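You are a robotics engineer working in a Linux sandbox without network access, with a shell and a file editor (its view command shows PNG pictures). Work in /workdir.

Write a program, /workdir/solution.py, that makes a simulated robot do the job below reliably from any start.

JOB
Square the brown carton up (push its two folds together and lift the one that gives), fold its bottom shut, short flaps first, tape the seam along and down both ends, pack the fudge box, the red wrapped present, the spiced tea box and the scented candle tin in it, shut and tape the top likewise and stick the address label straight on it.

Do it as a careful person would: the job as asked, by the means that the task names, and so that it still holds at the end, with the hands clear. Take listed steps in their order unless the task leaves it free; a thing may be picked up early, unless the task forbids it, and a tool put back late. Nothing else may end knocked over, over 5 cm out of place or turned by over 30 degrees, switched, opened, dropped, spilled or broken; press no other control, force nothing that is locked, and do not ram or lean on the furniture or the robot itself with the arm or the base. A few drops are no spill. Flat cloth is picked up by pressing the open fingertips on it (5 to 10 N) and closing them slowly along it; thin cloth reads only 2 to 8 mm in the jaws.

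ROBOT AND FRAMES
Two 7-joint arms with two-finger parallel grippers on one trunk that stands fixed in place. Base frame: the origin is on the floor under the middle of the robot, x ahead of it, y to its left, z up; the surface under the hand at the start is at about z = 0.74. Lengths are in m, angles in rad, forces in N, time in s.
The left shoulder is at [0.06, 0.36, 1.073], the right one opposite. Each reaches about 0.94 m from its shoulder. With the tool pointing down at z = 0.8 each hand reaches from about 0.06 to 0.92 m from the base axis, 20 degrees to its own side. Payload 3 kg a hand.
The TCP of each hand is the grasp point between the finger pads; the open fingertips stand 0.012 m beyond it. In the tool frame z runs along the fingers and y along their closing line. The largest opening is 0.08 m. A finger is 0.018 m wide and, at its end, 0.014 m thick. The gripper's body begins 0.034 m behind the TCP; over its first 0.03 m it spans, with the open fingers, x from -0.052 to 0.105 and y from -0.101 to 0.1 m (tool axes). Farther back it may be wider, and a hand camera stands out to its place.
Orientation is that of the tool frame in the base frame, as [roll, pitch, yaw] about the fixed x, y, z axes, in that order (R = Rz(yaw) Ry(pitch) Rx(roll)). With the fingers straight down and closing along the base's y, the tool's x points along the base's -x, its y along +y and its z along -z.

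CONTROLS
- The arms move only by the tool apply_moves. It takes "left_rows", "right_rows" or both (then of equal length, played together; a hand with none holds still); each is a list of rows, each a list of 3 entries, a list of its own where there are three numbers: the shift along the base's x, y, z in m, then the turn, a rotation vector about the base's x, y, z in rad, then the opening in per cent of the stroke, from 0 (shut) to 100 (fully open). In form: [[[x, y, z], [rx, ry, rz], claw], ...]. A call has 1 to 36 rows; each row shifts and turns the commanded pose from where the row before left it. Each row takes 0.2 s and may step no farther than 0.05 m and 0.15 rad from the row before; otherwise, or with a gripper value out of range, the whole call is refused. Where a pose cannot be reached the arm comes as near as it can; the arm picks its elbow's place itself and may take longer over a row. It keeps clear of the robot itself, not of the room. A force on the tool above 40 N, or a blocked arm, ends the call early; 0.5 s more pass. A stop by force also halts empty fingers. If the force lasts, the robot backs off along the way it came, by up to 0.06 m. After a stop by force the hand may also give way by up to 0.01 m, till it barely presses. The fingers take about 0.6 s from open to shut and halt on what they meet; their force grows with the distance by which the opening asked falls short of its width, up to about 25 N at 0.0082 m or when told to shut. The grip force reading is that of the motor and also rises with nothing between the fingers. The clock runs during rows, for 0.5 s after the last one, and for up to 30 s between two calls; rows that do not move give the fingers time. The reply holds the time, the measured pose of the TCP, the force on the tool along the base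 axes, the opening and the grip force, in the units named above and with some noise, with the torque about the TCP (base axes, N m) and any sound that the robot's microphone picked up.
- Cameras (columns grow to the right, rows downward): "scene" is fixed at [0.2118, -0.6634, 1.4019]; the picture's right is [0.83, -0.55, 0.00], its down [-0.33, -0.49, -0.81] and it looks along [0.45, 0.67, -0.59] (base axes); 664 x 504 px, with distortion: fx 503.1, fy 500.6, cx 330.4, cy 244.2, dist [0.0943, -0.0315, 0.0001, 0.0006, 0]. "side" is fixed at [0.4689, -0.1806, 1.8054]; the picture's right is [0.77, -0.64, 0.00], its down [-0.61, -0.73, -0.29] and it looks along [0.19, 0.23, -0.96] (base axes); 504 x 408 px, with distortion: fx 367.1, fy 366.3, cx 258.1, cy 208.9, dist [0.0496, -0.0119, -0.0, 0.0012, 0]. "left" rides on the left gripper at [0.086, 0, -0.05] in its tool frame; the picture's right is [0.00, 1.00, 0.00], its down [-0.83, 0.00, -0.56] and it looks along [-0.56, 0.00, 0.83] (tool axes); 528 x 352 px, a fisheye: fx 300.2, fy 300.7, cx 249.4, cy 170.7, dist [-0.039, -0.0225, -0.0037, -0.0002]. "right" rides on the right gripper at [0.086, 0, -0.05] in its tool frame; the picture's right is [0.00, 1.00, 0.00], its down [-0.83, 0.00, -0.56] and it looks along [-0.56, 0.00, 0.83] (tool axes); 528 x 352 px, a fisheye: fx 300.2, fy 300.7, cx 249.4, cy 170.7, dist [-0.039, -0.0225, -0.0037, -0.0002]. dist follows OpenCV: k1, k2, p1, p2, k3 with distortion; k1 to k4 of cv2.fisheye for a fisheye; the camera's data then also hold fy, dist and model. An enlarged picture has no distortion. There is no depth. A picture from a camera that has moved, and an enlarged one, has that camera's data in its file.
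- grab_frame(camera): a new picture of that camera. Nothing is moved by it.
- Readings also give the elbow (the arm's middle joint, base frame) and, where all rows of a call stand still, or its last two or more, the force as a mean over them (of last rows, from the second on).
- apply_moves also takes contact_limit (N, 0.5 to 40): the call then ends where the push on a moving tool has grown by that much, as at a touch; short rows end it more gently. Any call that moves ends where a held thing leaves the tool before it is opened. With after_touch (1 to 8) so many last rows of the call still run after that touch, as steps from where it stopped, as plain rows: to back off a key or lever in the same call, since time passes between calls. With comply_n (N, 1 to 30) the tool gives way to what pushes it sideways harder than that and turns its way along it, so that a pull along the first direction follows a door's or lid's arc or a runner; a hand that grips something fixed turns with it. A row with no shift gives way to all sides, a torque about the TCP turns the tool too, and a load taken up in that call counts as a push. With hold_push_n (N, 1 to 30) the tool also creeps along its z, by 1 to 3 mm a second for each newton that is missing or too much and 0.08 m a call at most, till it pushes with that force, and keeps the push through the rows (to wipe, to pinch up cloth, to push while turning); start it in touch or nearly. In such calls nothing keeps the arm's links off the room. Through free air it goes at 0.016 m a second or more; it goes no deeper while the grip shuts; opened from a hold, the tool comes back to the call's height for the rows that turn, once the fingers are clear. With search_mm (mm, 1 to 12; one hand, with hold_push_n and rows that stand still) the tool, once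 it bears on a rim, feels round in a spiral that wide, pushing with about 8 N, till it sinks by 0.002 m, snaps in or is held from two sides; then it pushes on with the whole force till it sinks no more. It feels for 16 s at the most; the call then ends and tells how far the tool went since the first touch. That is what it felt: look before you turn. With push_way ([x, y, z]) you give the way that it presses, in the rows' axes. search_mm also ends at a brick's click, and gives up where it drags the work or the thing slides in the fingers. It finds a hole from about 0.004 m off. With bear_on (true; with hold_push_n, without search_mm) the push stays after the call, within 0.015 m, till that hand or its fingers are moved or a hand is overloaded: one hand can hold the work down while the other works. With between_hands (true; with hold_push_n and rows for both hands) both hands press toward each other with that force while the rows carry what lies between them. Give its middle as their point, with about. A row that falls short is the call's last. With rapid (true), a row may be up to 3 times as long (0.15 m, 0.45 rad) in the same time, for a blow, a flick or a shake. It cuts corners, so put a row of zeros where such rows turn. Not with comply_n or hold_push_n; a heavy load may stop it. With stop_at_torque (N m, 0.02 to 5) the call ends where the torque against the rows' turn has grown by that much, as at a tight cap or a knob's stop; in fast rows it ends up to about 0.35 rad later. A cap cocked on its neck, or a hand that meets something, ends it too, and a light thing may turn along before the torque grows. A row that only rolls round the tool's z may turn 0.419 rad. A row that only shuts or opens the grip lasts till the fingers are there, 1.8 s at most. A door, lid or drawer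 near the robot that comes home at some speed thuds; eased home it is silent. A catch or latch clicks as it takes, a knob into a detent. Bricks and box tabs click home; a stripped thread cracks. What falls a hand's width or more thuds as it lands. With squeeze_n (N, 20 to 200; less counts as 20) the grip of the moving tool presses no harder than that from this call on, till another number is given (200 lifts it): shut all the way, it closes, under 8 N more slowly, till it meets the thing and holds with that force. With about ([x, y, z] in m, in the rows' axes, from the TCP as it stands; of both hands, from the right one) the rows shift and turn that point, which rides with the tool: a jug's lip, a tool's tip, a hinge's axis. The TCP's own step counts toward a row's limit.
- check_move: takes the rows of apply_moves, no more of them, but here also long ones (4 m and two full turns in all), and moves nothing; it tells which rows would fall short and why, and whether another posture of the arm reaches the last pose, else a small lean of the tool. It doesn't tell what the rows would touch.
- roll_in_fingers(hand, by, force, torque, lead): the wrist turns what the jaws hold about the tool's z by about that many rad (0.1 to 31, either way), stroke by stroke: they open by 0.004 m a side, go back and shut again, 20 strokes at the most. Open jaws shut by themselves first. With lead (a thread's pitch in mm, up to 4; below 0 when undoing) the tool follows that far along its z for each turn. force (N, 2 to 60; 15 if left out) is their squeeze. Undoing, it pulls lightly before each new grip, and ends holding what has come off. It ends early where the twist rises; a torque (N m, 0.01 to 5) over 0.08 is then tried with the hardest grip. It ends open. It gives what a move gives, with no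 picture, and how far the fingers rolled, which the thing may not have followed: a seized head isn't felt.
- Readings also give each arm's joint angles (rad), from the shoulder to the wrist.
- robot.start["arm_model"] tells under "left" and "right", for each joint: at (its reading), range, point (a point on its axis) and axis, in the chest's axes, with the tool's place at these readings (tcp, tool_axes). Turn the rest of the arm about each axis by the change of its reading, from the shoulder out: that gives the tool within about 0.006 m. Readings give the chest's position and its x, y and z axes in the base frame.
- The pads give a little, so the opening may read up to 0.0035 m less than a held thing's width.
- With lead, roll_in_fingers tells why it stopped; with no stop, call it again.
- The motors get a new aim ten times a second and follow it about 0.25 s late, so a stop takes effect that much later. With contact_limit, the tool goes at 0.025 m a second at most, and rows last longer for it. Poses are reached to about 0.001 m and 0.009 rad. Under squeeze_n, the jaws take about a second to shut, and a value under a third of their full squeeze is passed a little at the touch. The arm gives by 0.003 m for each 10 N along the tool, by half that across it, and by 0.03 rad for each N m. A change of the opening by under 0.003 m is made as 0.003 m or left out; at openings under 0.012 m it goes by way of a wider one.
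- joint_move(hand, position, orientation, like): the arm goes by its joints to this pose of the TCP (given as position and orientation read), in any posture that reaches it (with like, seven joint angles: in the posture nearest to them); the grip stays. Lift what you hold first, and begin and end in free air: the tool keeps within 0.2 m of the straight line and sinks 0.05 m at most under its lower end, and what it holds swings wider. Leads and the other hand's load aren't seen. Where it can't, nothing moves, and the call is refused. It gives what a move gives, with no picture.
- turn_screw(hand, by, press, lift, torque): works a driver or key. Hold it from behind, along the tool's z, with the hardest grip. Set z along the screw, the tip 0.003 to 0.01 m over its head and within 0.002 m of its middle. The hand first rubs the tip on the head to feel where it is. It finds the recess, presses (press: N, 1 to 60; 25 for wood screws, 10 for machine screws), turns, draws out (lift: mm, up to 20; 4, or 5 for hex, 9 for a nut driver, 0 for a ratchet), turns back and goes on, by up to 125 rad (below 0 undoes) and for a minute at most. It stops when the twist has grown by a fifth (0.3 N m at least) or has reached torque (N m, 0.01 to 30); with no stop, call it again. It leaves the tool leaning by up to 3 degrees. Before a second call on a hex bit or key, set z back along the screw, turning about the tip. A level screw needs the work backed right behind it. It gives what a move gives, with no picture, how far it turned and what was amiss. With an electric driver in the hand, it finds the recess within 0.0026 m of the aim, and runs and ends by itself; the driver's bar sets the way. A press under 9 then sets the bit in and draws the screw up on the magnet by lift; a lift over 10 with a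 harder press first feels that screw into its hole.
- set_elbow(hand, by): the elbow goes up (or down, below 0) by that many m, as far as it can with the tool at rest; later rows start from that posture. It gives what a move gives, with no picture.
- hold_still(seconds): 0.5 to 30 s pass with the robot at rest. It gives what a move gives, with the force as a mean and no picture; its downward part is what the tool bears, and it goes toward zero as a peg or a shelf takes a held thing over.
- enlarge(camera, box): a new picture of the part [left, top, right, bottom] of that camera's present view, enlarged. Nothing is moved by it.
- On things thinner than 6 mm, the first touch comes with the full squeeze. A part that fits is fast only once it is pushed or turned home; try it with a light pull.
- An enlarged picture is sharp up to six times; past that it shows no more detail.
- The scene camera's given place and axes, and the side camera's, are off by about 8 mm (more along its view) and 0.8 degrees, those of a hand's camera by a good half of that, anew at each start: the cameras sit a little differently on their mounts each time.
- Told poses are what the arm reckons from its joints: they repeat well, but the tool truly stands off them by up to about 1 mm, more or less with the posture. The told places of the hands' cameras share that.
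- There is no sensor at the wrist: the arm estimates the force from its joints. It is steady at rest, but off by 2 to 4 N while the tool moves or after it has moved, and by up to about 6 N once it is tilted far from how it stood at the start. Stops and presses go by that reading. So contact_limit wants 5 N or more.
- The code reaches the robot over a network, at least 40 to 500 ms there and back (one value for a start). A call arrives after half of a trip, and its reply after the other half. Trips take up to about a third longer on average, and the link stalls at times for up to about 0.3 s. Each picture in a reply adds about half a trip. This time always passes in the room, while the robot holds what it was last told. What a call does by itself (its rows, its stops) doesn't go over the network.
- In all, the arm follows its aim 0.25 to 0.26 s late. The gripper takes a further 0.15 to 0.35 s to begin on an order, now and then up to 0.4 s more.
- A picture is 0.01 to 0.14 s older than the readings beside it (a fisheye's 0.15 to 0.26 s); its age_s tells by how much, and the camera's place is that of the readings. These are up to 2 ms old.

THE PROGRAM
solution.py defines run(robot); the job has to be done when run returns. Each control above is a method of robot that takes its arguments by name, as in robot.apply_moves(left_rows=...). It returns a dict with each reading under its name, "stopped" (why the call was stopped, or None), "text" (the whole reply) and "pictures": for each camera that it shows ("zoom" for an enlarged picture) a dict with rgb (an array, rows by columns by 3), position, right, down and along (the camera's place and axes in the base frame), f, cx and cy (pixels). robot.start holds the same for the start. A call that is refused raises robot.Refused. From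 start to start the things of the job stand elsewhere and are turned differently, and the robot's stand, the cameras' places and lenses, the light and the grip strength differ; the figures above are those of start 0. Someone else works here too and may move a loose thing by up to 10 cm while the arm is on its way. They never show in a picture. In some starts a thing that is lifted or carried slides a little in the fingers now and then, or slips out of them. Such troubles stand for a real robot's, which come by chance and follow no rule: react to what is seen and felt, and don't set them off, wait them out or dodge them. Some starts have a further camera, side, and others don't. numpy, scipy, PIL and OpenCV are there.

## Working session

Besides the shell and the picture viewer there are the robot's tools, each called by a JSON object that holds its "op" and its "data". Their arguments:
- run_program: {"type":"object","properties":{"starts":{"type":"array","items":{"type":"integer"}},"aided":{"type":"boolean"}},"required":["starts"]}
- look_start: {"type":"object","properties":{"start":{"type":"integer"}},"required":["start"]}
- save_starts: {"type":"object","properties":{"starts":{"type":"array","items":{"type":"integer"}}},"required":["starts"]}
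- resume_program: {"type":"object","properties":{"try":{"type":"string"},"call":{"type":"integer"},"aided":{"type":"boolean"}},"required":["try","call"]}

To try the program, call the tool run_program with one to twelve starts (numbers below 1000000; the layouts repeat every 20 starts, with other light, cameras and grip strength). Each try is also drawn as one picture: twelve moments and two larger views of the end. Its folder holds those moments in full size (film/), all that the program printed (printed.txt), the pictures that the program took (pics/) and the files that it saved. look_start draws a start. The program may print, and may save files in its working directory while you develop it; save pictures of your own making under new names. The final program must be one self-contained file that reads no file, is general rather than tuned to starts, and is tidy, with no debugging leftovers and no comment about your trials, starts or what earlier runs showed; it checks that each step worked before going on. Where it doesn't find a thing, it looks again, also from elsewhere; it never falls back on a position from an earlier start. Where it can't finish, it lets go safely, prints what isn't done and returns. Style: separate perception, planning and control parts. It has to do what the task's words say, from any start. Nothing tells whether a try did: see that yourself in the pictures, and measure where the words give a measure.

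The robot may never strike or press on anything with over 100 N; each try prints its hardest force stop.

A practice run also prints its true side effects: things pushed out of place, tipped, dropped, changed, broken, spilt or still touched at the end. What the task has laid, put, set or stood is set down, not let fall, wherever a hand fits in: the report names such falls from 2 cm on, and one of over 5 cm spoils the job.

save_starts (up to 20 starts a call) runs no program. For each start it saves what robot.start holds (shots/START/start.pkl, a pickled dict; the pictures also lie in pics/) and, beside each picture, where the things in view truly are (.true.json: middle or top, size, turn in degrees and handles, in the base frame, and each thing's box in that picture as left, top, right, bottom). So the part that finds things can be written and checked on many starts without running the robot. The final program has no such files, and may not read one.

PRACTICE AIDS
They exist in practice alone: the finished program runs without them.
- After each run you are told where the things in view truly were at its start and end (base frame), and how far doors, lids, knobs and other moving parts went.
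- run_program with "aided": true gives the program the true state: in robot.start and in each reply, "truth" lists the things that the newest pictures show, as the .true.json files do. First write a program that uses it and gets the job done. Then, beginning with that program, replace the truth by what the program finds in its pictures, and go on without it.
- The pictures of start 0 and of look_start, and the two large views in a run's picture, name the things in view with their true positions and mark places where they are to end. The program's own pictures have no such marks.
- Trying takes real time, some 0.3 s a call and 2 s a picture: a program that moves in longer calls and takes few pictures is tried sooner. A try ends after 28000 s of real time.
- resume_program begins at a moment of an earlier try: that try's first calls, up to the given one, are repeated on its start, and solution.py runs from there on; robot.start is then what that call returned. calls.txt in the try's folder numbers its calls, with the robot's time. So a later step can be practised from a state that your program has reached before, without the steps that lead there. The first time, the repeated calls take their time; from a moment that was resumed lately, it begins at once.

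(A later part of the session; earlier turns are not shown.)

```bash
cd /workdir; cat src/40_control.py src/90_dev.py; cat tools/b.sh tools/f.sh tools/v.sh tools/w.sh
```

```text
# ========================================================================= control

MOST_ROWS = 36      # in one call
MOST_MISSES = 8     # poses of one path that the arm may fall short of


class Trouble(Exception):
    """An attempt did not work."""


class Failure(Exception):
    """A step did not work in any of its attempts."""


def swing_and_twist(hand, R):
    """Splits a hand's orientation into its lean and its turn, within the wrist's range."""
    axis = np.cross(-Z, R[:, 2])
    lean = np.arctan2(np.linalg.norm(axis), -R[2, 2])
    swing = axis * lean / max(np.linalg.norm(axis), 1e-9)
    x = Rotation.from_rotvec(-swing).apply(R[:, 0])
    return swing, wrap(np.degrees(np.arctan2(-x[1], -x[0])), about=-70 * SIDE[hand])


def in_steps(starts, paths, step, turn):
    """The hands' paths as whole poses that are reached together and lie at most `step` and `turn` apart."""
    ways = {hand: [starts[hand]] for hand in paths}
    for i in range(max(map(len, paths.values()))):
        legs = {}
        for hand, path in paths.items():
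            at = ways[hand][-1]
            goal = Pose(*(old if new is None else new for old, new in zip(at, path[min(i, len(path) - 1)])))
            legs[hand] = at, goal.p - at.p, rotvec(goal.R @ at.R.T), goal.grip
        n = max(1, *(int(np.ceil(max(np.linalg.norm(shift) / step, np.linalg.norm(spin) / turn) - 1e-6))
                     for _, shift, spin, _ in legs.values()))
        for hand, (at, shift, spin, grip) in legs.items():
            ways[hand] += [Pose(at.p + t * shift, Rotation.from_rotvec(t * spin).as_matrix() @ at.R, grip)
                           for t in np.arange(1, n + 1) / n]
    return {hand: way[1:] for hand, way in ways.items()}


def as_rows(poses):
    return [[np.round(b.p - a.p, 7).tolist(), np.round(rotvec(b.R @ a.R.T), 7).tolist(), float(b.grip)]
            for a, b in zip(poses, poses[1:])]


def raised(hand, point, height):
    """The point lifted to `height`, and drawn in towards the shoulder where the arm would be stretched."""
    if point[2] >= height:
        return point
    out = (point - SHOULDER[hand]) * [1, 1, 0]
    return SHOULDER[hand] * [1, 1, 0] + out * min(1, 0.76 / np.linalg.norm(out)) + height * Z


class Arms:
    """Plays paths of absolute hand poses and keeps the newest readings."""

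    def __init__(self, robot):
        self.robot = robot
        self.reading = dict(robot.start)
        self.aim = {hand: self.measured(hand)._replace(grip=min(100, 100 * self.opening(hand) / STROKE))
                    for hand in HANDS}
        self.heard = ''

    def measured(self, hand):
        R = Rotation.from_euler('xyz', self.reading[hand + '_orientation']).as_matrix()
        return Pose(np.array(self.reading[hand + '_position'], float), R)

    def opening(self, hand):
        return self.reading[hand + '_opening']

    def squeeze(self, hand):
        return self.reading[hand + '_grip_force']

    def force(self, hand):
        return np.array(self.reading[hand + '_force'], float)

    def clamping(self, axis):
        return (self.force('left') - self.force('right')) @ axis / 2

    def holds(self, hand, width):
        return abs(self.opening(hand) - width) < 0.006 and self.aim[hand].grip == 0

    def adopt_measured(self, *hands):
        for hand in hands:
            self.aim[hand] = self.measured(hand)._replace(grip=self.aim[hand].grip)

    def play(self, paths, options):
        """One call. Gives how many poses were played, why it was stopped and by how much a pose was missed."""
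        reply = self.robot.apply_moves(**{hand + '_rows': as_rows([self.aim[hand]] + path[:MOST_ROWS])
                                          for hand, path in paths.items()}, **options)
        self.reading.update(reply)
        self.heard += ''.join(line for line in reply['text'].splitlines() if 'heard' in line)
        short = re.search(r'out of reach\D*(\d+)', reply['text'])
        done, missed = max(1, int(short.group(1))) if short else MOST_ROWS, None
        self.aim.update({hand: path[:done][-1] for hand, path in paths.items()})
        if reply['stopped'] or short:
            missed = max(np.linalg.norm(self.measured(hand).p - self.aim[hand].p) for hand in paths)
            self.adopt_measured(*paths)
        return done, reply['stopped'], missed

    def move(self, left=None, right=None, step=0.04, turn=0.13, wait=0, may_stop=False, may_miss=False, **options):
        """Takes a pose or a list of poses for each hand; parts of a pose that are None stay as they are.

        Raises Trouble if the path is stopped (unless `may_stop`) or out of reach (unless `may_miss`)."""
        paths = {hand: ([path] if isinstance(path, Pose) else list(path)) + [Pose()] * wait
                 for hand, path in zip(HANDS, (left, right)) if path is not None}
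        self.heard, misses = '', 0
        while any(paths.values()):
            paths = in_steps(self.aim, paths, step, turn)
            done, stopped, missed = self.play(paths, options)
            if stopped and may_stop:
                return
            if stopped:
                raise Trouble(stopped)
            misses += missed is not None
            if may_miss and misses > MOST_MISSES:
                return
            if not may_miss and (misses > MOST_MISSES or (missed or 0) > 0.012):
                raise Trouble('a pose was out of reach')
            paths = {hand: path[done:] for hand, path in paths.items()}

    def move_both(self, path, **options):
        """Plays a list of {hand: pose}."""
        return self.move(**{hand: [poses[hand] for poses in path] for hand in HANDS}, **options)

    def shift(self, by, hands=HANDS, **options):
        return self.move(**{hand: shifted(self.aim[hand], by) for hand in hands}, **options)

    def part(self, axis, by, **options):
        """Moves each hand outwards along `axis`, which points to the left."""
        return self.move(**{hand: shifted(self.aim[hand], by * SIDE[hand] * axis) for hand in HANDS}, **options)

    def grip(self, hand, opening, **options):
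        self.move(**{hand: Pose(grip=opening)}, wait=2, **options)

    def bear_down(self, hand, force, rows=8):
        """Presses down with `force`, which lasts till that hand is moved."""
        self.move(**{hand: Pose()}, wait=rows, hold_push_n=force, bear_on=True, push_way=[0, 0, -1])
        self.adopt_measured(hand)

    def travel(self, left=None, right=None, height=TRAVEL_HEIGHT, wait=0, **options):
        """Through free air: up to `height`, across with the wrist turning its feasible way, and down."""
        goals = {hand: goal for hand, goal in zip(HANDS, (left, right)) if goal is not None}
        paths = {}
        for hand, goal in goals.items():
            start = self.aim[hand]
            a, b = (raised(hand, pose.p, height) for pose in (start, goal))
            (swing_a, twist_a), (swing_b, twist_b) = (swing_and_twist(hand, pose.R) for pose in (start, goal))
            paths[hand] = [Pose(a)]
            for t in (0.25, 0.5, 0.75, 1):
                lean = Rotation.from_rotvec(swing_a + t * (swing_b - swing_a)).as_matrix()
                paths[hand].append(Pose(a + t * (b - a), lean @ rot(Z, twist_a + t * (twist_b - twist_a)) @ DOWN,
                                        goal.grip))
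            paths[hand] += [Pose(goal.p + min(above, b[2] - goal.p[2]) * Z) for above in (0.036, 0.018) if goal.p[2] < 0.88]
            paths[hand].append(goal)
        self.move(**paths, step=0.048, turn=0.145, wait=wait, **options)
        self.true_up(*goals)

    def true_up(self, *hands):
        """In free air: takes out what presses and stops have left between the aim and the real pose."""
        goals = {}
        for hand in hands:
            aim, real = self.aim[hand], self.measured(hand)
            if np.linalg.norm(aim.p - real.p) > 0.0018 or np.linalg.norm(rotvec(aim.R @ real.R.T)) > 0.016:
                goals[hand] = aim
                self.adopt_measured(hand)
        if goals:
            self.move(**goals)

    def unwind(self, *hands):
        """In free air: undoes the twist that builds up between an arm's first and third joint."""
        for hand in hands:
            joints = list(self.reading[hand + '_joint angles'])
            if abs(joints[2]) > 0.7:
                joints[:3] = wrap(joints[0] + joints[2], 2 * np.pi), 0.0, 0.0
                try:
                    self.reading.update(self.robot.joint_move(hand=hand, position=self.reading[hand + '_position'],
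                                                              orientation=self.reading[hand + '_orientation'], like=joints))
                except self.robot.Refused:
                    pass

    def picture(self, hand):
        return self.robot.grab_frame(camera=hand)['pictures'][hand]

import sys, time, traceback, pickle
_DATA = open('data.pkl', 'wb')
np.set_printoptions(precision=4, suppress=True, linewidth=200)
_LOG = open('log.txt', 'w'); TRUTH = {}; FRESH = {}
def log(*a): print(*a, file=_LOG, flush=True)
def true_flat():
    t = TRUTH['brown carton']; return Place([*(np.array(t['centre']) + 0.075 * heading(t['yaw']))[:2], TABLE], t['yaw'] + 90)
def true_wall():
    w = [(180 - t['now'] if 'back' in n else t['now']) for n, t in FRESH.items() if n.endswith('wall') and 'now' in t]
    return w[0] if w else 90
def true_carton(near):
    t = TRUTH['brown carton']; c = np.array(t['centre']); sg = 1 if c[2] > 0.83 else -1; w = true_wall(); yaw = t['yaw']
    m = c + HALF_SHORT * heading(yaw + sg * w)
    if 'brown carton back wall' in FRESH: m = (c + FRESH['brown carton back wall']['centre']) / 2
    if 'brown carton left wall' in FRESH and 'brown carton right wall' in FRESH:
        d = np.array(FRESH['brown carton right wall']['centre']) - FRESH['brown carton left wall']['centre']; yaw = np.degrees(np.arctan2(d[1], d[0]))
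    return Carton([*m[:2], RIM_ON_FLAPS if sg > 0 else RIM_ON_BOTTOM], wrap(yaw, 180, near.yaw), sg * (w - 90))
def state():
    o = []; c = FRESH.get('brown carton')
    if c: o.append('C%s y%s t%s' % (c['centre'], c['yaw'], c['tilt']))
    o += sorted('%s=%.0f' % (''.join(w[0] for w in n.split()[2:-1]) + ('W' if n.endswith('wall') else ''), t['now']) for n, t in FRESH.items() if n.startswith('brown carton ') and 'now' in t)
    o += ['%s%s y%s t%s' % (n.split()[-1][:3] if 'gun' in n or 'label' in n else n[:5], t['centre'], t['yaw'], t['tilt']) for n, t in FRESH.items() if n in WATCH]
    return ' '.join(o)
WATCH = set(); JOB = []
class Spy:
    def __init__(s, r, n0=0): s.r = r; s.start = r.start; s.Refused = r.Refused; s.n = n0; s.last = {}; s.el = dict(left=0, right=0); s.note(r.start)
    def note(s, reply):
        if reply.get('truth') is not None:
            FRESH.clear(); FRESH.update({t['name']: t for t in reply['truth']}); TRUTH.update(FRESH)
    def __getattr__(s, name):
        def call(**kw):
            if s.n > CALL0 + 750: raise SystemError('too many calls')
            reply = getattr(s.r, name)(**kw); s.n += 1; s.note(reply)
            f = sys._getframe(1); who = []
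            while f:
                if isinstance(f.f_locals.get('self'), Job): who.append('%s:%d' % (f.f_code.co_name, f.f_lineno))
                f = f.f_back
            extra = [l for l in reply['text'].split('\n') if not l.startswith(('time', 'left_', 'right_', 'chest', 'left joints', 'right joints', 'stops so far'))]
            if name == 'apply_moves':
                hs = ' '.join('%s%s o%.1f' % (h[0].upper(), np.round(reply[h + '_force']).astype(int).tolist(), reply[h + '_opening'] * 1000) for h in HANDS) + ' q%.2f g%.0f' % (reply['right_torque'][1], reply['right_grip_force'])
                log(s.n, 't%.0f' % reply['time'], who[0] if who else '', hs, '|', state(), *(['!!', reply['stopped']] if reply['stopped'] else []), *[e[:200] for e in extra])
            elif name == 'joint_move': log(s.n, 't%.0f' % reply['time'], 'joint_move', kw['hand'], s.last[kw['hand'] + '_joint angles'], reply[kw['hand'] + '_joint angles'], *[e[:150] for e in extra])
            elif name != 'grab_frame': log(s.n, name, who[:2], state())
            s.last.update({k: v for k, v in reply.items() if k not in ('pictures', 'truth', 'arm_model')})
            pickle.dump(dict(s.last, mounts=JOB[0].eyes.mounts if JOB else None, whites=dict(JOB[0].eyes.whites) if JOB else None, n=s.n, call=name, kw={k: v for k, v in kw.items() if 'rows' not in k}, who=who, fresh=dict(FRESH), known=dict(TRUTH) if name == 'grab_frame' else None), _DATA); _DATA.flush()
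            s.el = {h: reply.get(h + '_elbow', s.el[h]) for h in HANDS}
            return reply
        return call
def dev_run(robot):
    job = Job(Spy(robot, CALL0)); steps = job.steps(); JOB.append(job)
    try: main(job, steps)
    except Exception as e: log("EXC", repr(e)[:200], [(f.name, f.lineno) for f in traceback.extract_tb(e.__traceback__)][2:]); print(repr(e)[:150])
def play(job, steps, a=0, b=99):
    for i, (name, f) in list(enumerate(steps))[a:b]:
        log('=====', i, name); WATCH.clear()
        WATCH.update([name[9:]] if name.startswith('pack') else ['address label'] if 'label' in name else ['red tape gun']); f()
CALL0 = 0
def main(job, steps): play(job, steps)
run = dev_run
_print = print
def print(*a, **k):
    if 'file' not in k: _print('PRINT', *a, file=_LOG, flush=True); a = [str(x)[:110] for x in a]
    _print(*a, **k)
_locate, _find, _carton = locate, Eyes.find, Eyes.carton
_LAST = []
def locate(*a, **k):
    s = _locate(*a, **k); _LAST.append('e%.2f c%.2f' % s[1:]); return s
def _f(views, lies, *a, **k):
    thing = lies[0]; _LAST.clear(); p = _find(views, lies, *a, **k); thing = p.lie if p else thing; name = getattr(thing, 'name', thing); err = ''
    key = {FLAT: 'brown carton', GUN: 'red tape gun', UPTURNED_GUN: 'red tape gun'}.get(name, name); t = TRUTH.get(key)
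    if p and t:
        T = true_flat() if thing == FLAT else Place(np.array(t['centre']) + getattr(thing, 'height', 0) / 2 * Z, t['yaw'] + 90 * (thing == LABEL))
        err = 'err %s %.1f%s' % (np.round((p.p - T.p) * 1000, 1), wrap(p.yaw - T.yaw, 180) * (thing != CANDLE), '' if key in FRESH else ' stale')
    log('SEE', name, getattr(thing, 'height', ''), len(views), _LAST, p and '%s %.1f' % (p.p, p.yaw), err); return p
def _c(views, near, **k):
    _LAST.clear(); c = _carton(views, near, **k); err = ''
    if c and 'brown carton' in FRESH: T = true_carton(c); err = 'err %s %.1f %.1f' % (np.round((c.p - T.p) * 1000, 1), c.yaw - T.yaw, c.shear - T.shear)
    log('SEE carton', len(views), _LAST, c and '%s y%.1f s%.1f %s' % (c.p, c.yaw, c.shear, [round(c.flaps[f]) for f in FLAPS]), err); return c
Eyes.find, Eyes.carton = staticmethod(_f), staticmethod(_c)
#!/bin/bash
# b.sh [extra files] : dev build with logging
cd /workdir; cat src/[1-6]*.py src/90_dev.py "$@" > solution.py; python3 -m py_compile solution.py
#!/bin/bash
# final build
cd /workdir; cat src/[1-6]*.py > solution.py; python3 -m py_compile solution.py
#!/bin/bash
# v.sh rundir from to: compact log incl. SEE/PRINT lines
cd /workdir; sed -e 's/| C\[[^]]*\] y\([-0-9.]*\) t90/| y\1/' -e 's/ [bflr][Wbt]=-\?[0-9]*//g' -e 's/, /,/g; s/\[0\./[./g; s/,0\./,./g; s/,-0\./,-./g; s/\.0 / /g' runs/$1/log.txt | awk -v a=${2:-0} -v b=${3:-9999} '{if($1+0>0)n=$1+0} n>=a && n<=b' | grep -v " look:" | cut -c1-${W:-170}
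#!/bin/bash
# w.sh run from to : compact log without flap angles
cd /workdir; sed -e 's/, /,/g; s/\[0\./[./g; s/,0\./,./g; s/,-0\./,-./g; s/\.0 / /g; s/ [bflr][Wbt]=-\?[0-9]*//g' runs/$1/log.txt | awk -v a=${2:-0} -v b=${3:-9999} '{if($1+0>0)n=$1+0} n>=a && n<=b' | grep -v " look:" | cut -c1-${W:-170}
```

```bash
cd /workdir; tools/b.sh; cp -r src src_v4; wc -l solution.py
```

```text
1721 solution.py
```

{"op": "run_program", "data": {"starts": [40,46,53,56,58,59,60,61,62,63,64,65], "aided": true}}

```text
start 40: the program ran to its end; ended at 468 s after 195 calls; force stops 0; side effects: none; picture: runs/078_start40/film.png
truly, at the start (base frame, m): brown carton middle [0.653, -0.055, 0.742], turned -70.0 degrees; fudge box middle [0.62, 0.207, 0.761], turned -6.0 degrees; brown carton inside top [0.611, -0.07, 0.818], turned -70.0 degrees; red wrapped present middle [0.528, 0.307, 0.763], turned -4.0 degrees; spiced tea box middle [0.628, 0.299, 0.765], turned -1.0 degrees; scented candle tin middle [0.522, 0.213, 0.764], turned -94.0 degrees; address label middle [0.736, 0.219, 0.815], turned -101.0 degrees; brown carton back bottom flap middle [0.622, -0.226, 0.751], turned to 0.0 degrees (shut 90.0, open 0.0); brown carton front bottom flap middle [0.57, -0.086, 0.742], turned to 0.0 degrees (shut 90.0, open 0.0); brown carton left bottom flap middle [0.561, -0.052, 0.748], turned to 0.0 degrees (shut 90.0, open 0.0); brown carton back wall middle [0.705, -0.195, 0.751], turned to 178.0 degrees (shut 90.0, open 0.0); brown carton left wall middle [0.641, -0.022, 0.748], turned to 2.0 degrees (shut 90.0, open 0.0); plywood mat middle [0.575, 0.256, 0.743], turned -94.0 degrees; brown carton back top flap middle [0.789, -0.164, 0.751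], turned to 0.0 degrees (shut 90.0, open 0.0); brown carton front top flap middle [0.736, -0.024, 0.742], turned to 0.0 degrees (shut 90.0, open 0.0); brown carton left top flap middle [0.72, 0.008, 0.748], turned to 0.0 degrees (shut 90.0, open 0.0)
truly, at the end (base frame, m): brown carton middle [0.616, -0.014, 0.792], turned -9.0 degrees; fudge box middle [0.62, 0.207, 0.761], turned -6.0 degrees; brown carton inside top [0.603, -0.09, 0.748], turned -9.0 degrees; red wrapped present middle [0.528, 0.307, 0.763], turned -4.0 degrees; spiced tea box middle [0.628, 0.299, 0.765], turned -1.0 degrees; scented candle tin middle [0.522, 0.213, 0.764], turned -94.0 degrees; address label middle [0.736, 0.219, 0.815], turned -101.0 degrees; brown carton back top flap middle [0.592, -0.2, 0.861], turned to -62.5 degrees (shut 90.0, open 0.0); brown carton front top flap middle [0.621, 0.019, 0.861], turned to -62.0 degrees (shut 90.0, open 0.0); brown carton left top flap middle [0.471, -0.07, 0.867], turned to -42.2 degrees (shut 90.0, open 0.0); brown carton right top flap middle [0.738, -0.11, 0.871], turned to -34.3 degrees (shut 90.0, open 0.0); brown carton back wall middle [0.598, -0.167, 0.792], turned to 92.6 degrees (shut 90.0, open 0.0); brown carton left wall middle [0.496, -0.073, 0.792], turned to 87.4 degrees (shut 90.0, open 0.0); brown carton right wall middle [0.717, -0.108, 0.792], turned to 87.4 degrees (shut 90.0, open 0.0); brown carton left bottom flap middle [0.534, -0.077, 0.746], turned to 89.9 degrees (shut 90.0, open 0.0); brown carton front bottom flap middle [0.61, -0.052, 0.742], turned to 90.2 degrees (shut 90.0, open 0.0)
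truly, parts that move: brown carton back bottom flap turns from 90 (shut) to 0 (open) degrees: 0 at the start, -62.7 to 90.3 on the way, 90.2 at the end; brown carton front bottom flap turns from 90 (shut) to 0 (open) degrees: 0 at the start, -79.5 to 90.3 on the way, 90.2 at the end; brown carton left bottom flap turns from 90 (shut) to 0 (open) degrees: 0 at the start, 0 to 124.4 on the way, 89.9 at the end; brown carton back wall turns from 90 (shut) to 0 (open) degrees: 178 at the start, 45.1 to 178 on the way, 92.6 at the end; brown carton left wall turns from 90 (shut) to 0 (open) degrees: 2 at the start, 2 to 134.9 on the way, 87.4 at the end; brown carton back top flap turns from 90 (shut) to 0 (open) degrees: 0 at the start, -62.8 to 1.5 on the way, -62.5 at the end; brown carton front top flap turns from 90 (shut) to 0 (open) degrees: 0 at the start, -62.2 to 3.8 on the way, -62 at the end; brown carton left top flap turns from 90 (shut) to 0 (open) degrees: 0 at the start, -85.7 to 0 on the way, -42.2 at the end
Trouble: a pose was out of reach
Fault: the near flap stands at -1 degrees instead of -63
Trouble: a pose was out of reach
Fault: the far flap stands at 55 degrees instead of -63
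Trouble: a pose was out of reach
Fault: the far flap stands at -35 degrees instead of -63
Failure('the far flap stands at -35 degrees instead of -63')

start 46: the program ran to its end; ended at 422 s after 208 calls; force stops 0; side effects: none; picture: runs/078_start46/film.png
truly, at the start (base frame, m): brown carton middle [0.644, -0.047, 0.742], turned -76.0 degrees; fudge box middle [0.637, 0.201, 0.761], turned -9.0 degrees; brown carton inside top [0.601, -0.058, 0.818], turned -76.0 degrees; red wrapped present middle [0.55, 0.305, 0.763], turned -7.0 degrees; spiced tea box middle [0.65, 0.292, 0.765], turned -4.0 degrees; scented candle tin middle [0.54, 0.212, 0.764], turned -97.0 degrees; address label middle [0.765, 0.223, 0.815], turned -107.0 degrees; brown carton back wall middle [0.679, -0.193, 0.751], turned to 178.0 degrees (shut 90.0, open 0.0); plywood mat middle [0.595, 0.252, 0.743], turned -97.0 degrees; brown carton right wall middle [0.687, -0.228, 0.744], turned to 2.0 degrees (shut 90.0, open 0.0); brown carton back bottom flap middle [0.593, -0.214, 0.751], turned to 0.0 degrees (shut 90.0, open 0.0); brown carton back top flap middle [0.765, -0.172, 0.751], turned to 0.0 degrees (shut 90.0, open 0.0); brown carton right bottom flap middle [0.605, -0.247, 0.744], turned to -0.0 degrees (shut 90.0, open 0.0); brown carton right top flap middle [0.77, -0.207, 0.744], turned to -0.0 degrees (shut 90.0, open 0.0); brown carton left wall middle [0.636, -0.013, 0.748], turned to 2.0 degrees (shut 90.0, open 0.0); brown carton front bottom flap middle [0.558, -0.068, 0.742], turned to 0.0 degrees (shut 90.0, open 0.0)
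truly, at the end (base frame, m): brown carton middle [0.632, -0.014, 0.792], turned -10.0 degrees; fudge box middle [0.637, 0.201, 0.761], turned -9.0 degrees; brown carton inside top [0.619, -0.089, 0.748], turned -10.0 degrees; red wrapped present middle [0.55, 0.305, 0.763], turned -7.0 degrees; spiced tea box middle [0.65, 0.292, 0.765], turned -4.0 degrees; scented candle tin middle [0.54, 0.212, 0.764], turned -97.0 degrees; address label middle [0.765, 0.223, 0.815], turned -107.0 degrees; brown carton right top flap middle [0.754, -0.112, 0.869], turned to -38.0 degrees (shut 90.0, open 0.0); brown carton left top flap middle [0.485, -0.067, 0.867], turned to -42.1 degrees (shut 90.0, open 0.0); brown carton back top flap middle [0.603, -0.199, 0.861], turned to -61.8 degrees (shut 90.0, open 0.0); brown carton right wall middle [0.731, -0.109, 0.792], turned to 88.4 degrees (shut 90.0, open 0.0); brown carton front top flap middle [0.638, 0.02, 0.861], turned to -62.3 degrees (shut 90.0, open 0.0); brown carton back wall middle [0.609, -0.166, 0.792], turned to 91.6 degrees (shut 90.0, open 0.0); brown carton right bottom flap middle [0.693, -0.103, 0.746], turned to 89.9 degrees (shut 90.0, open 0.0); brown carton left wall middle [0.511, -0.07, 0.792], turned to 88.4 degrees (shut 90.0, open 0.0); brown carton back bottom flap middle [0.616, -0.128, 0.742], turned to 90.2 degrees (shut 90.0, open 0.0)
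truly, parts that move: brown carton back wall turns from 90 (shut) to 0 (open) degrees: 178 at the start, 45.4 to 178 on the way, 91.6 at the end; brown carton right wall turns from 90 (shut) to 0 (open) degrees: 2 at the start, 2 to 134.6 on the way, 88.4 at the end; brown carton back bottom flap turns from 90 (shut) to 0 (open) degrees: 0 at the start, -63.1 to 90.3 on the way, 90.2 at the end; brown carton back top flap turns from 90 (shut) to 0 (open) degrees: 0 at the start, -62.1 to 2.4 on the way, -61.8 at the end; brown carton right bottom flap turns from 90 (shut) to 0 (open) degrees: -0 at the start, -0 to 124.3 on the way, 89.9 at the end; brown carton right top flap turns from 90 (shut) to 0 (open) degrees: -0 at the start, -67.4 to 0.5 on the way, -38 at the end; brown carton left wall turns from 90 (shut) to 0 (open) degrees: 2 at the start, 2 to 134.6 on the way, 88.4 at the end; brown carton front bottom flap turns from 90 (shut) to 0 (open) degrees: 0 at the start, -79.2 to 90.3 on the way, 90.2 at the end
Trouble: a pose was out of reach
Fault: the far flap stands at -38 degrees instead of -63
Trouble: a pose was out of reach
Fault: the far flap stands at -39 degrees instead of -63
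Trouble: a pose was out of reach
Fault: the far flap stands at -38 degrees instead of -63
Failure('the far flap stands at -38 degrees instead of -63')

start 53: the program ran to its end; ended at 790 s after 348 calls; force stops 0; side effects: none; picture: runs/078_start53/film.png
truly, at the start (base frame, m): brown carton middle [0.658, -0.059, 0.742], turned -64.0 degrees; fudge box middle [0.627, 0.199, 0.761], turned -2.0 degrees; brown carton inside top [0.618, -0.079, 0.818], turned -64.0 degrees; red wrapped present middle [0.529, 0.293, 0.763], turned 0.0 degrees; spiced tea box middle [0.629, 0.291, 0.765], turned 3.0 degrees; scented candle tin middle [0.529, 0.199, 0.764], turned -90.0 degrees; address label middle [0.742, 0.214, 0.815], turned -82.0 degrees; brown carton front bottom flap middle [0.578, -0.098, 0.742], turned to 0.0 degrees (shut 90.0, open 0.0); brown carton left bottom flap middle [0.566, -0.065, 0.748], turned to 0.0 degrees (shut 90.0, open 0.0); plywood mat middle [0.579, 0.245, 0.743], turned -90.0 degrees; brown carton left wall middle [0.642, -0.028, 0.748], turned to 2.0 degrees (shut 90.0, open 0.0); brown carton back bottom flap middle [0.644, -0.233, 0.751], turned to 0.0 degrees (shut 90.0, open 0.0); brown carton back wall middle [0.724, -0.194, 0.751], turned to 178.0 degrees (shut 90.0, open 0.0); brown carton left top flap middle [0.719, 0.01, 0.748], turned to 0.0 degrees (shut 90.0, open 0.0); brown carton front top flap middle [0.738, -0.02, 0.742], turned to 0.0 degrees (shut 90.0, open 0.0); brown carton back top flap middle [0.804, -0.155, 0.751], turned to 0.0 degrees (shut 90.0, open 0.0)
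truly, at the end (base frame, m): brown carton middle [0.621, -0.014, 0.792], turned -10.0 degrees; fudge box middle [0.678, -0.103, 0.762], turned -102.0 degrees; brown carton inside top [0.609, -0.089, 0.748], turned -10.0 degrees; spiced tea box middle [0.607, -0.113, 0.762], turned -100.0 degrees; address label middle [0.616, -0.055, 0.845], turned -99.0 degrees; red tape gun middle [0.644, -0.414, 0.769], turned 8.0 degrees; brown carton front top flap middle [0.615, -0.051, 0.843], turned to 90.3 degrees (shut 90.0, open 0.0); brown carton left top flap middle [0.539, -0.076, 0.839], turned to 90.0 degrees (shut 90.0, open 0.0); brown carton back top flap middle [0.608, -0.128, 0.843], turned to 90.2 degrees (shut 90.0, open 0.0); brown carton back wall middle [0.602, -0.166, 0.792], turned to 92.4 degrees (shut 90.0, open 0.0); brown carton right top flap middle [0.684, -0.104, 0.839], turned to 90.0 degrees (shut 90.0, open 0.0); brown carton left wall middle [0.501, -0.071, 0.792], turned to 87.6 degrees (shut 90.0, open 0.0); brown carton right wall middle [0.722, -0.109, 0.792], turned to 87.6 degrees (shut 90.0, open 0.0); brown carton back bottom flap middle [0.608, -0.129, 0.742], turned to 90.0 degrees (shut 90.0, open 0.0); red christmas t-shirt middle [0.875, -0.606, 0.782], its own corners (two of the hem, then the upper outer ends) [[0.868, -0.534, 0.746], [0.886, -0.604, 0.745], [0.774, -0.649, 0.745], [0.955, -0.554, 0.745]], the middle of its top edge [0.86, -0.665, 0.751], 18% lying open; brown carton left bottom flap middle [0.539, -0.076, 0.745], turned to 89.7 degrees (shut 90.0, open 0.0)
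truly, parts that move: brown carton front bottom flap turns from 90 (shut) to 0 (open) degrees: 0 at the start, -79.1 to 90.3 on the way, 90 at the end; brown carton left bottom flap turns from 90 (shut) to 0 (open) degrees: 0 at the start, 0 to 121.5 on the way, 89.7 at the end; brown carton left wall turns from 90 (shut) to 0 (open) degrees: 2 at the start, 2 to 134.5 on the way, 87.6 at the end; brown carton back bottom flap turns from 90 (shut) to 0 (open) degrees: 0 at the start, -61.7 to 90.3 on the way, 90 at the end; brown carton back wall turns from 90 (shut) to 0 (open) degrees: 178 at the start, 45.5 to 178 on the way, 92.4 at the end; brown carton left top flap turns from 90 (shut) to 0 (open) degrees: 0 at the start, -95.5 to 122 on the way, 90 at the end; brown carton front top flap turns from 90 (shut) to 0 (open) degrees: 0 at the start, -78.9 to 90.3 on the way, 90.3 at the end; brown carton back top flap turns from 90 (shut) to 0 (open) degrees: 0 at the start, -62.9 to 90.3 on the way, 90.2 at the end
Trouble: a pose was out of reach
Trouble: a pose was out of reach
Fault: the fudge box is not in the carton

start 56: the program ran to its end; ended at 366 s after 151 calls; force stops 0; side effects: tape gun on the floor; picture: runs/078_start56/film.png
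truly, at the start (base frame, m): brown carton middle [0.62, -0.084, 0.742], turned -79.0 degrees; fudge box middle [0.645, 0.207, 0.761], turned -8.0 degrees; brown carton inside top [0.576, -0.092, 0.818], turned -79.0 degrees; red wrapped present middle [0.557, 0.31, 0.763], turned -6.0 degrees; spiced tea box middle [0.657, 0.298, 0.765], turned -3.0 degrees; scented candle tin middle [0.548, 0.217, 0.764], turned -96.0 degrees; address label middle [0.773, 0.224, 0.815], turned -79.0 degrees; plywood mat middle [0.602, 0.257, 0.743], turned -96.0 degrees; brown carton back wall middle [0.648, -0.231, 0.751], turned to 178.0 degrees (shut 90.0, open 0.0); brown carton back bottom flap middle [0.561, -0.248, 0.751], turned to 0.0 degrees (shut 90.0, open 0.0); brown carton right bottom flap middle [0.572, -0.281, 0.744], turned to -0.0 degrees (shut 90.0, open 0.0); brown carton back top flap middle [0.736, -0.214, 0.751], turned to 0.0 degrees (shut 90.0, open 0.0); label feeder middle [0.799, 0.229, 0.777], turned -79.0 degrees; brown carton right top flap middle [0.739, -0.249, 0.744], turned to -0.0 degrees (shut 90.0, open 0.0); red tape gun middle [0.637, -0.412, 0.769], turned 5.0 degrees; brown carton front bottom flap middle [0.533, -0.1, 0.742], turned to 0.0 degrees (shut 90.0, open 0.0)
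truly, at the end (base frame, m): brown carton middle [0.624, -0.017, 0.866], turned 172.0 degrees; fudge box middle [0.645, 0.207, 0.761], turned -8.0 degrees; brown carton inside top [0.613, -0.093, 0.911], turned 172.0 degrees; red wrapped present middle [0.557, 0.31, 0.763], turned -6.0 degrees; spiced tea box middle [0.657, 0.298, 0.765], turned -3.0 degrees; scented candle tin middle [0.548, 0.217, 0.764], turned -96.0 degrees; address label middle [0.773, 0.224, 0.815], turned -79.0 degrees; brown carton back bottom flap middle [0.601, -0.13, 0.917], turned to 90.2 degrees (shut 90.0, open 0.0); brown carton back wall middle [0.596, -0.168, 0.866], turned to 92.6 degrees (shut 90.0, open 0.0); brown carton left bottom flap middle [0.683, -0.101, 0.913], turned to 90.0 degrees (shut 90.0, open 0.0); brown carton right bottom flap middle [0.537, -0.083, 0.913], turned to 90.0 degrees (shut 90.0, open 0.0); brown carton left wall middle [0.721, -0.108, 0.866], turned to 87.4 degrees (shut 90.0, open 0.0); brown carton front bottom flap middle [0.619, -0.054, 0.917], turned to 90.3 degrees (shut 90.0, open 0.0); brown carton back top flap middle [0.596, -0.167, 0.778], turned to 0.7 degrees (shut 90.0, open 0.0); plywood mat middle [0.602, 0.257, 0.743], turned -96.0 degrees; label feeder middle [0.799, 0.229, 0.777], turned -79.0 degrees
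truly, parts that move: brown carton back wall turns from 90 (shut) to 0 (open) degrees: 178 at the start, 45 to 178 on the way, 92.6 at the end; brown carton back bottom flap turns from 90 (shut) to 0 (open) degrees: 0 at the start, -62.5 to 90.3 on the way, 90.2 at the end; brown carton right bottom flap turns from 90 (shut) to 0 (open) degrees: -0 at the start, -0 to 123.5 on the way, 90 at the end; brown carton back top flap turns from 90 (shut) to 0 (open) degrees: 0 at the start, -1.1 to 1.5 on the way, 0.7 at the end; brown carton right top flap turns from 90 (shut) to 0 (open) degrees: -0 at the start, -0 to 0.4 on the way, 0.4 at the end; brown carton front bottom flap turns from 90 (shut) to 0 (open) degrees: 0 at the start, -78.7 to 90.3 on the way, 90.3 at the end; brown carton left top flap turns from 90 (shut) to 0 (open) degrees: 0 at the start, 0 to 0 on the way, 0 at the end; brown carton left wall turns from 90 (shut) to 0 (open) degrees: 2 at the start, 2 to 135 on the way, 87.4 at the end
Trouble: stopped in row 21 (right hand): the held thing left the tool; the commanded pose is now the measured 
Trouble('the tape gun was not found')

start 58: the program ran to its end; ended at 815 s after 344 calls; force stops 0; side effects: none; picture: runs/078_start58/film.png
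truly, at the start (base frame, m): brown carton middle [0.616, -0.059, 0.742], turned -63.0 degrees; fudge box middle [0.64, 0.199, 0.761], turned 4.0 degrees; brown carton inside top [0.576, -0.079, 0.818], turned -63.0 degrees; red wrapped present middle [0.533, 0.283, 0.763], turned 6.0 degrees; spiced tea box middle [0.633, 0.291, 0.765], turned 9.0 degrees; scented candle tin middle [0.543, 0.189, 0.764], turned -84.0 degrees; address label middle [0.778, 0.179, 0.815], turned -64.0 degrees; brown carton front bottom flap middle [0.537, -0.099, 0.742], turned to 0.0 degrees (shut 90.0, open 0.0); brown carton left bottom flap middle [0.524, -0.066, 0.748], turned to 0.0 degrees (shut 90.0, open 0.0); plywood mat middle [0.588, 0.24, 0.743], turned -84.0 degrees; brown carton back bottom flap middle [0.605, -0.233, 0.751], turned to 0.0 degrees (shut 90.0, open 0.0); brown carton right bottom flap middle [0.624, -0.262, 0.744], turned to -0.0 degrees (shut 90.0, open 0.0); brown carton left wall middle [0.6, -0.028, 0.748], turned to 2.0 degrees (shut 90.0, open 0.0); brown carton back wall middle [0.684, -0.192, 0.751], turned to 178.0 degrees (shut 90.0, open 0.0); brown carton right wall middle [0.7, -0.224, 0.744], turned to 2.0 degrees (shut 90.0, open 0.0); brown carton left top flap middle [0.675, 0.011, 0.748], turned to 0.0 degrees (shut 90.0, open 0.0)
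truly, at the end (base frame, m): brown carton middle [0.621, -0.011, 0.792], turned -11.0 degrees; fudge box middle [0.671, -0.105, 0.762], turned -100.0 degrees; brown carton inside top [0.606, -0.087, 0.748], turned -11.0 degrees; red wrapped present middle [0.544, -0.079, 0.764], turned -104.0 degrees; spiced tea box middle [0.605, -0.111, 0.762], turned -101.0 degrees; scented candle tin middle [0.617, -0.046, 0.762], turned 175.0 degrees; address label middle [0.616, -0.054, 0.845], turned -101.0 degrees; red tape gun middle [0.626, -0.418, 0.769], turned 10.0 degrees; brown carton front top flap middle [0.613, -0.049, 0.843], turned to 90.3 degrees (shut 90.0, open 0.0); brown carton left top flap middle [0.537, -0.072, 0.839], turned to 90.0 degrees (shut 90.0, open 0.0); brown carton back top flap middle [0.605, -0.126, 0.843], turned to 90.2 degrees (shut 90.0, open 0.0); brown carton back wall middle [0.598, -0.163, 0.792], turned to 92.5 degrees (shut 90.0, open 0.0); brown carton right top flap middle [0.681, -0.103, 0.839], turned to 90.0 degrees (shut 90.0, open 0.0); brown carton left wall middle [0.499, -0.066, 0.792], turned to 87.5 degrees (shut 90.0, open 0.0); brown carton back bottom flap middle [0.605, -0.126, 0.742], turned to 90.0 degrees (shut 90.0, open 0.0); brown carton right wall middle [0.719, -0.108, 0.792], turned to 87.5 degrees (shut 90.0, open 0.0)
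truly, parts that move: brown carton front bottom flap turns from 90 (shut) to 0 (open) degrees: 0 at the start, -78.7 to 90.3 on the way, 90 at the end; brown carton left bottom flap turns from 90 (shut) to 0 (open) degrees: 0 at the start, 0 to 123.8 on the way, 89.7 at the end; brown carton back bottom flap turns from 90 (shut) to 0 (open) degrees: 0 at the start, -62.1 to 90.3 on the way, 90 at the end; brown carton right bottom flap turns from 90 (shut) to 0 (open) degrees: -0 at the start, -0 to 124.6 on the way, 89.7 at the end; brown carton left wall turns from 90 (shut) to 0 (open) degrees: 2 at the start, 2 to 135 on the way, 87.5 at the end; brown carton back wall turns from 90 (shut) to 0 (open) degrees: 178 at the start, 45 to 178 on the way, 92.5 at the end; brown carton right wall turns from 90 (shut) to 0 (open) degrees: 2 at the start, 2 to 135 on the way, 87.5 at the end; brown carton left top flap turns from 90 (shut) to 0 (open) degrees: 0 at the start, -84.2 to 121.1 on the way, 90 at the end
Trouble: a pose was out of reach
Fault: the near flap stands at -41 degrees instead of -63
Trouble: a pose was out of reach

start 59: the program ran to its end; ended at 844 s after 344 calls; force stops 0; side effects: none; picture: runs/078_start59/film.png
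truly, at the start (base frame, m): brown carton middle [0.664, -0.072, 0.742], turned -104.0 degrees; fudge box middle [0.627, 0.199, 0.761], turned -2.0 degrees; brown carton inside top [0.62, -0.061, 0.818], turned -104.0 degrees; red wrapped present middle [0.529, 0.293, 0.763], turned 0.0 degrees; spiced tea box middle [0.629, 0.291, 0.765], turned 3.0 degrees; scented candle tin middle [0.529, 0.199, 0.764], turned -90.0 degrees; address label middle [0.733, 0.212, 0.815], turned -89.0 degrees; brown carton back bottom flap middle [0.54, -0.195, 0.751], turned to 0.0 degrees (shut 90.0, open 0.0); brown carton back wall middle [0.626, -0.217, 0.751], turned to 178.0 degrees (shut 90.0, open 0.0); brown carton right bottom flap middle [0.535, -0.23, 0.744], turned to -0.0 degrees (shut 90.0, open 0.0); brown carton right wall middle [0.618, -0.251, 0.744], turned to 2.0 degrees (shut 90.0, open 0.0); brown carton front bottom flap middle [0.577, -0.05, 0.742], turned to 0.0 degrees (shut 90.0, open 0.0); plywood mat middle [0.579, 0.245, 0.743], turned -90.0 degrees; brown carton left bottom flap middle [0.59, -0.017, 0.748], turned to 0.0 degrees (shut 90.0, open 0.0); brown carton left wall middle [0.672, -0.038, 0.748], turned to 2.0 degrees (shut 90.0, open 0.0); brown carton back top flap middle [0.712, -0.239, 0.751], turned to 0.0 degrees (shut 90.0, open 0.0)
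truly, at the end (base frame, m): brown carton middle [0.623, -0.011, 0.792], turned -11.0 degrees; fudge box middle [0.676, -0.102, 0.762], turned -101.0 degrees; brown carton inside top [0.608, -0.087, 0.748], turned -11.0 degrees; red wrapped present middle [0.545, -0.08, 0.764], turned -103.0 degrees; spiced tea box middle [0.606, -0.11, 0.762], turned -100.0 degrees; scented candle tin middle [0.619, -0.045, 0.762], turned 165.0 degrees; address label middle [0.617, -0.05, 0.845], turned -101.0 degrees; red tape gun middle [0.624, -0.417, 0.769], turned 10.0 degrees; brown carton front top flap middle [0.616, -0.049, 0.843], turned to 90.3 degrees (shut 90.0, open 0.0); brown carton left top flap middle [0.539, -0.072, 0.839], turned to 90.0 degrees (shut 90.0, open 0.0); brown carton back top flap middle [0.607, -0.126, 0.843], turned to 90.2 degrees (shut 90.0, open 0.0); brown carton back wall middle [0.6, -0.163, 0.792], turned to 92.5 degrees (shut 90.0, open 0.0); brown carton right top flap middle [0.683, -0.103, 0.839], turned to 90.0 degrees (shut 90.0, open 0.0); brown carton left wall middle [0.501, -0.066, 0.792], turned to 87.5 degrees (shut 90.0, open 0.0); brown carton back bottom flap middle [0.607, -0.126, 0.742], turned to 90.0 degrees (shut 90.0, open 0.0); brown carton right wall middle [0.721, -0.108, 0.792], turned to 87.5 degrees (shut 90.0, open 0.0)
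truly, parts that move: brown carton back bottom flap turns from 90 (shut) to 0 (open) degrees: 0 at the start, -62.4 to 90.3 on the way, 90 at the end; brown carton back wall turns from 90 (shut) to 0 (open) degrees: 178 at the start, 45.4 to 178 on the way, 92.5 at the end; brown carton right bottom flap turns from 90 (shut) to 0 (open) degrees: -0 at the start, -0 to 125.4 on the way, 89.7 at the end; brown carton right wall turns from 90 (shut) to 0 (open) degrees: 2 at the start, 2 to 134.6 on the way, 87.5 at the end; brown carton front bottom flap turns from 90 (shut) to 0 (open) degrees: 0 at the start, -78.2 to 90.3 on the way, 90 at the end; brown carton left bottom flap turns from 90 (shut) to 0 (open) degrees: 0 at the start, 0 to 123.5 on the way, 89.7 at the end; brown carton left wall turns from 90 (shut) to 0 (open) degrees: 2 at the start, 2 to 134.6 on the way, 87.5 at the end; brown carton back top flap turns from 90 (shut) to 0 (open) degrees: 0 at the start, -62.3 to 90.3 on the way, 90.2 at the end
Trouble: a pose was out of reach
Trouble: a pose was out of reach
Fault: the fudge box is not in the carton

start 60: the program ran to its end; ended at 456 s after 240 calls; force stops 0; side effects: none; picture: runs/078_start60/film.png
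truly, at the start (base frame, m): brown carton middle [0.653, -0.055, 0.742], turned -70.0 degrees; fudge box middle [0.62, 0.207, 0.761], turned -6.0 degrees; brown carton inside top [0.611, -0.071, 0.818], turned -70.0 degrees; red wrapped present middle [0.528, 0.307, 0.763], turned -4.0 degrees; spiced tea box middle [0.628, 0.299, 0.765], turned -1.0 degrees; scented candle tin middle [0.522, 0.213, 0.764], turned -94.0 degrees; address label middle [0.736, 0.219, 0.815], turned -101.0 degrees; plywood mat middle [0.575, 0.256, 0.743], turned -94.0 degrees; brown carton back wall middle [0.705, -0.196, 0.751], turned to 178.0 degrees (shut 90.0, open 0.0); brown carton back bottom flap middle [0.622, -0.227, 0.751], turned to 0.0 degrees (shut 90.0, open 0.0); brown carton right wall middle [0.718, -0.229, 0.744], turned to 2.0 degrees (shut 90.0, open 0.0); brown carton back top flap middle [0.788, -0.164, 0.751], turned to 0.0 degrees (shut 90.0, open 0.0); brown carton right bottom flap middle [0.638, -0.258, 0.744], turned to -0.0 degrees (shut 90.0, open 0.0); brown carton left wall middle [0.641, -0.022, 0.748], turned to 2.0 degrees (shut 90.0, open 0.0); brown carton right top flap middle [0.797, -0.199, 0.744], turned to -0.0 degrees (shut 90.0, open 0.0); brown carton front bottom flap middle [0.57, -0.086, 0.742], turned to 0.0 degrees (shut 90.0, open 0.0)
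truly, at the end (base frame, m): brown carton middle [0.619, -0.014, 0.792], turned -11.0 degrees; fudge box middle [0.62, 0.207, 0.761], turned -6.0 degrees; brown carton inside top [0.604, -0.089, 0.748], turned -11.0 degrees; red wrapped present middle [0.528, 0.307, 0.763], turned -4.0 degrees; spiced tea box middle [0.628, 0.299, 0.765], turned -1.0 degrees; scented candle tin middle [0.522, 0.213, 0.764], turned -94.0 degrees; address label middle [0.736, 0.219, 0.815], turned -101.0 degrees; label feeder middle [0.761, 0.214, 0.777], turned -101.0 degrees; plywood mat middle [0.575, 0.256, 0.743], turned -94.0 degrees; brown carton back top flap middle [0.589, -0.198, 0.861], turned to -61.8 degrees (shut 90.0, open 0.0); brown carton front top flap middle [0.626, 0.019, 0.861], turned to -61.8 degrees (shut 90.0, open 0.0); red tape gun middle [0.65, -0.417, 0.769], turned 10.0 degrees; brown carton back wall middle [0.596, -0.165, 0.792], turned to 92.6 degrees (shut 90.0, open 0.0); brown carton left top flap middle [0.472, -0.064, 0.867], turned to -42.9 degrees (shut 90.0, open 0.0); tea towel middle [0.87, 0.51, 0.763], its own corners [[0.857, 0.651, 0.741], [0.831, 0.557, 0.741], [0.964, 0.44, 0.771], [0.816, 0.431, 0.766]], 19% lying open; brown carton right top flap middle [0.742, -0.115, 0.868], turned to -41.5 degrees (shut 90.0, open 0.0)
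truly, parts that move: brown carton back wall turns from 90 (shut) to 0 (open) degrees: 178 at the start, 45 to 178 on the way, 92.6 at the end; brown carton back bottom flap turns from 90 (shut) to 0 (open) degrees: 0 at the start, -62 to 90.3 on the way, 90.2 at the end; brown carton right wall turns from 90 (shut) to 0 (open) degrees: 2 at the start, 2 to 135 on the way, 87.4 at the end; brown carton back top flap turns from 90 (shut) to 0 (open) degrees: 0 at the start, -61.9 to 1.7 on the way, -61.8 at the end; brown carton right bottom flap turns from 90 (shut) to 0 (open) degrees: -0 at the start, -0 to 123.5 on the way, 89.9 at the end; brown carton left wall turns from 90 (shut) to 0 (open) degrees: 2 at the start, 2 to 135 on the way, 87.4 at the end; brown carton right top flap turns from 90 (shut) to 0 (open) degrees: -0 at the start, -73.7 to 0.4 on the way, -41.5 at the end; brown carton front bottom flap turns from 90 (shut) to 0 (open) degrees: 0 at the start, -79.2 to 90.3 on the way, 90.2 at the end
Trouble: a pose was out of reach
Fault: the near flap stands at -40 degrees instead of -63
Trouble: a pose was out of reach
Fault: the far flap stands at -40 degrees instead of -63
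Trouble: a pose was out of reach
Trouble: a pose was out of reach
Fault: the fudge box is not in the carton
error("OpenCV(4.12.0) /io/opencv/modules/imgproc/src/imgwarp.cpp:1713: error: (-215:Assertion failed) dst.cols

start 61: the program ran to its end; ended at 754 s after 345 calls; force stops 0; side effects: none; picture: runs/078_start61/film.png
truly, at the start (base frame, m): brown carton middle [0.631, -0.094, 0.742], turned -76.0 degrees; fudge box middle [0.65, 0.204, 0.761], turned 5.0 degrees; brown carton inside top [0.588, -0.104, 0.818], turned -76.0 degrees; red wrapped present middle [0.54, 0.284, 0.763], turned 7.0 degrees; spiced tea box middle [0.64, 0.296, 0.765], turned 10.0 degrees; scented candle tin middle [0.552, 0.191, 0.764], turned -83.0 degrees; address label middle [0.764, 0.203, 0.815], turned -104.0 degrees; brown carton back bottom flap middle [0.581, -0.261, 0.751], turned to 0.0 degrees (shut 90.0, open 0.0); brown carton back wall middle [0.667, -0.239, 0.751], turned to 178.0 degrees (shut 90.0, open 0.0); brown carton right bottom flap middle [0.593, -0.294, 0.744], turned to -0.0 degrees (shut 90.0, open 0.0); red tape gun middle [0.649, -0.42, 0.769], turned 10.0 degrees; brown carton back top flap middle [0.753, -0.218, 0.751], turned to 0.0 degrees (shut 90.0, open 0.0); brown carton right top flap middle [0.758, -0.253, 0.744], turned to -0.0 degrees (shut 90.0, open 0.0); plywood mat middle [0.596, 0.243, 0.743], turned -83.0 degrees; brown carton front bottom flap middle [0.545, -0.115, 0.742], turned to 0.0 degrees (shut 90.0, open 0.0); brown carton left bottom flap middle [0.54, -0.08, 0.748], turned to 0.0 degrees (shut 90.0, open 0.0)
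truly, at the end (base frame, m): brown carton middle [0.62, -0.01, 0.792], turned -10.0 degrees; fudge box middle [0.674, -0.101, 0.762], turned -100.0 degrees; brown carton inside top [0.607, -0.086, 0.748], turned -10.0 degrees; red wrapped present middle [0.547, -0.078, 0.764], turned -102.0 degrees; spiced tea box middle [0.608, -0.108, 0.762], turned -101.0 degrees; scented candle tin middle [0.618, -0.044, 0.762], turned 177.0 degrees; address label middle [0.616, -0.052, 0.845], turned -100.0 degrees; red tape gun middle [0.651, -0.42, 0.769], turned 10.0 degrees; brown carton front top flap middle [0.613, -0.048, 0.843], turned to 90.3 degrees (shut 90.0, open 0.0); brown carton left top flap middle [0.537, -0.072, 0.839], turned to 90.0 degrees (shut 90.0, open 0.0); brown carton back top flap middle [0.607, -0.125, 0.843], turned to 90.2 degrees (shut 90.0, open 0.0); brown carton back wall middle [0.6, -0.162, 0.792], turned to 92.5 degrees (shut 90.0, open 0.0); brown carton right top flap middle [0.682, -0.1, 0.839], turned to 90.0 degrees (shut 90.0, open 0.0); brown carton left wall middle [0.5, -0.067, 0.792], turned to 87.5 degrees (shut 90.0, open 0.0); red christmas t-shirt middle [0.875, -0.606, 0.782], its own corners (two of the hem, then the upper outer ends) [[0.868, -0.534, 0.746], [0.886, -0.604, 0.745], [0.775, -0.649, 0.745], [0.955, -0.553, 0.745]], the middle of its top edge [0.86, -0.664, 0.751], 18% lying open; brown carton right wall middle [0.72, -0.105, 0.792], turned to 87.5 degrees (shut 90.0, open 0.0)
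truly, parts that move: brown carton back bottom flap turns from 90 (shut) to 0 (open) degrees: 0 at the start, -62.1 to 90.3 on the way, 90 at the end; brown carton back wall turns from 90 (shut) to 0 (open) degrees: 178 at the start, 45 to 178 on the way, 92.5 at the end; brown carton right bottom flap turns from 90 (shut) to 0 (open) degrees: -0 at the start, -0 to 124.8 on the way, 89.7 at the end; brown carton back top flap turns from 90 (shut) to 0 (open) degrees: 0 at the start, -62.6 to 90.3 on the way, 90.2 at the end; brown carton right top flap turns from 90 (shut) to 0 (open) degrees: -0 at the start, -72.5 to 124.9 on the way, 90 at the end; brown carton front bottom flap turns from 90 (shut) to 0 (open) degrees: 0 at the start, -78.5 to 90.3 on the way, 90 at the end; brown carton left bottom flap turns from 90 (shut) to 0 (open) degrees: 0 at the start, 0 to 123.7 on the way, 89.7 at the end; brown carton left top flap turns from 90 (shut) to 0 (open) degrees: 0 at the start, -85.6 to 123 on the way, 90 at the end
Trouble: a pose was out of reach
Trouble: a pose was out of reach
Fault: the fudge box is not in the carton

start 62: the program ran to its end; ended at 793 s after 354 calls; force stops 0; side effects: none; picture: runs/078_start62/film.png
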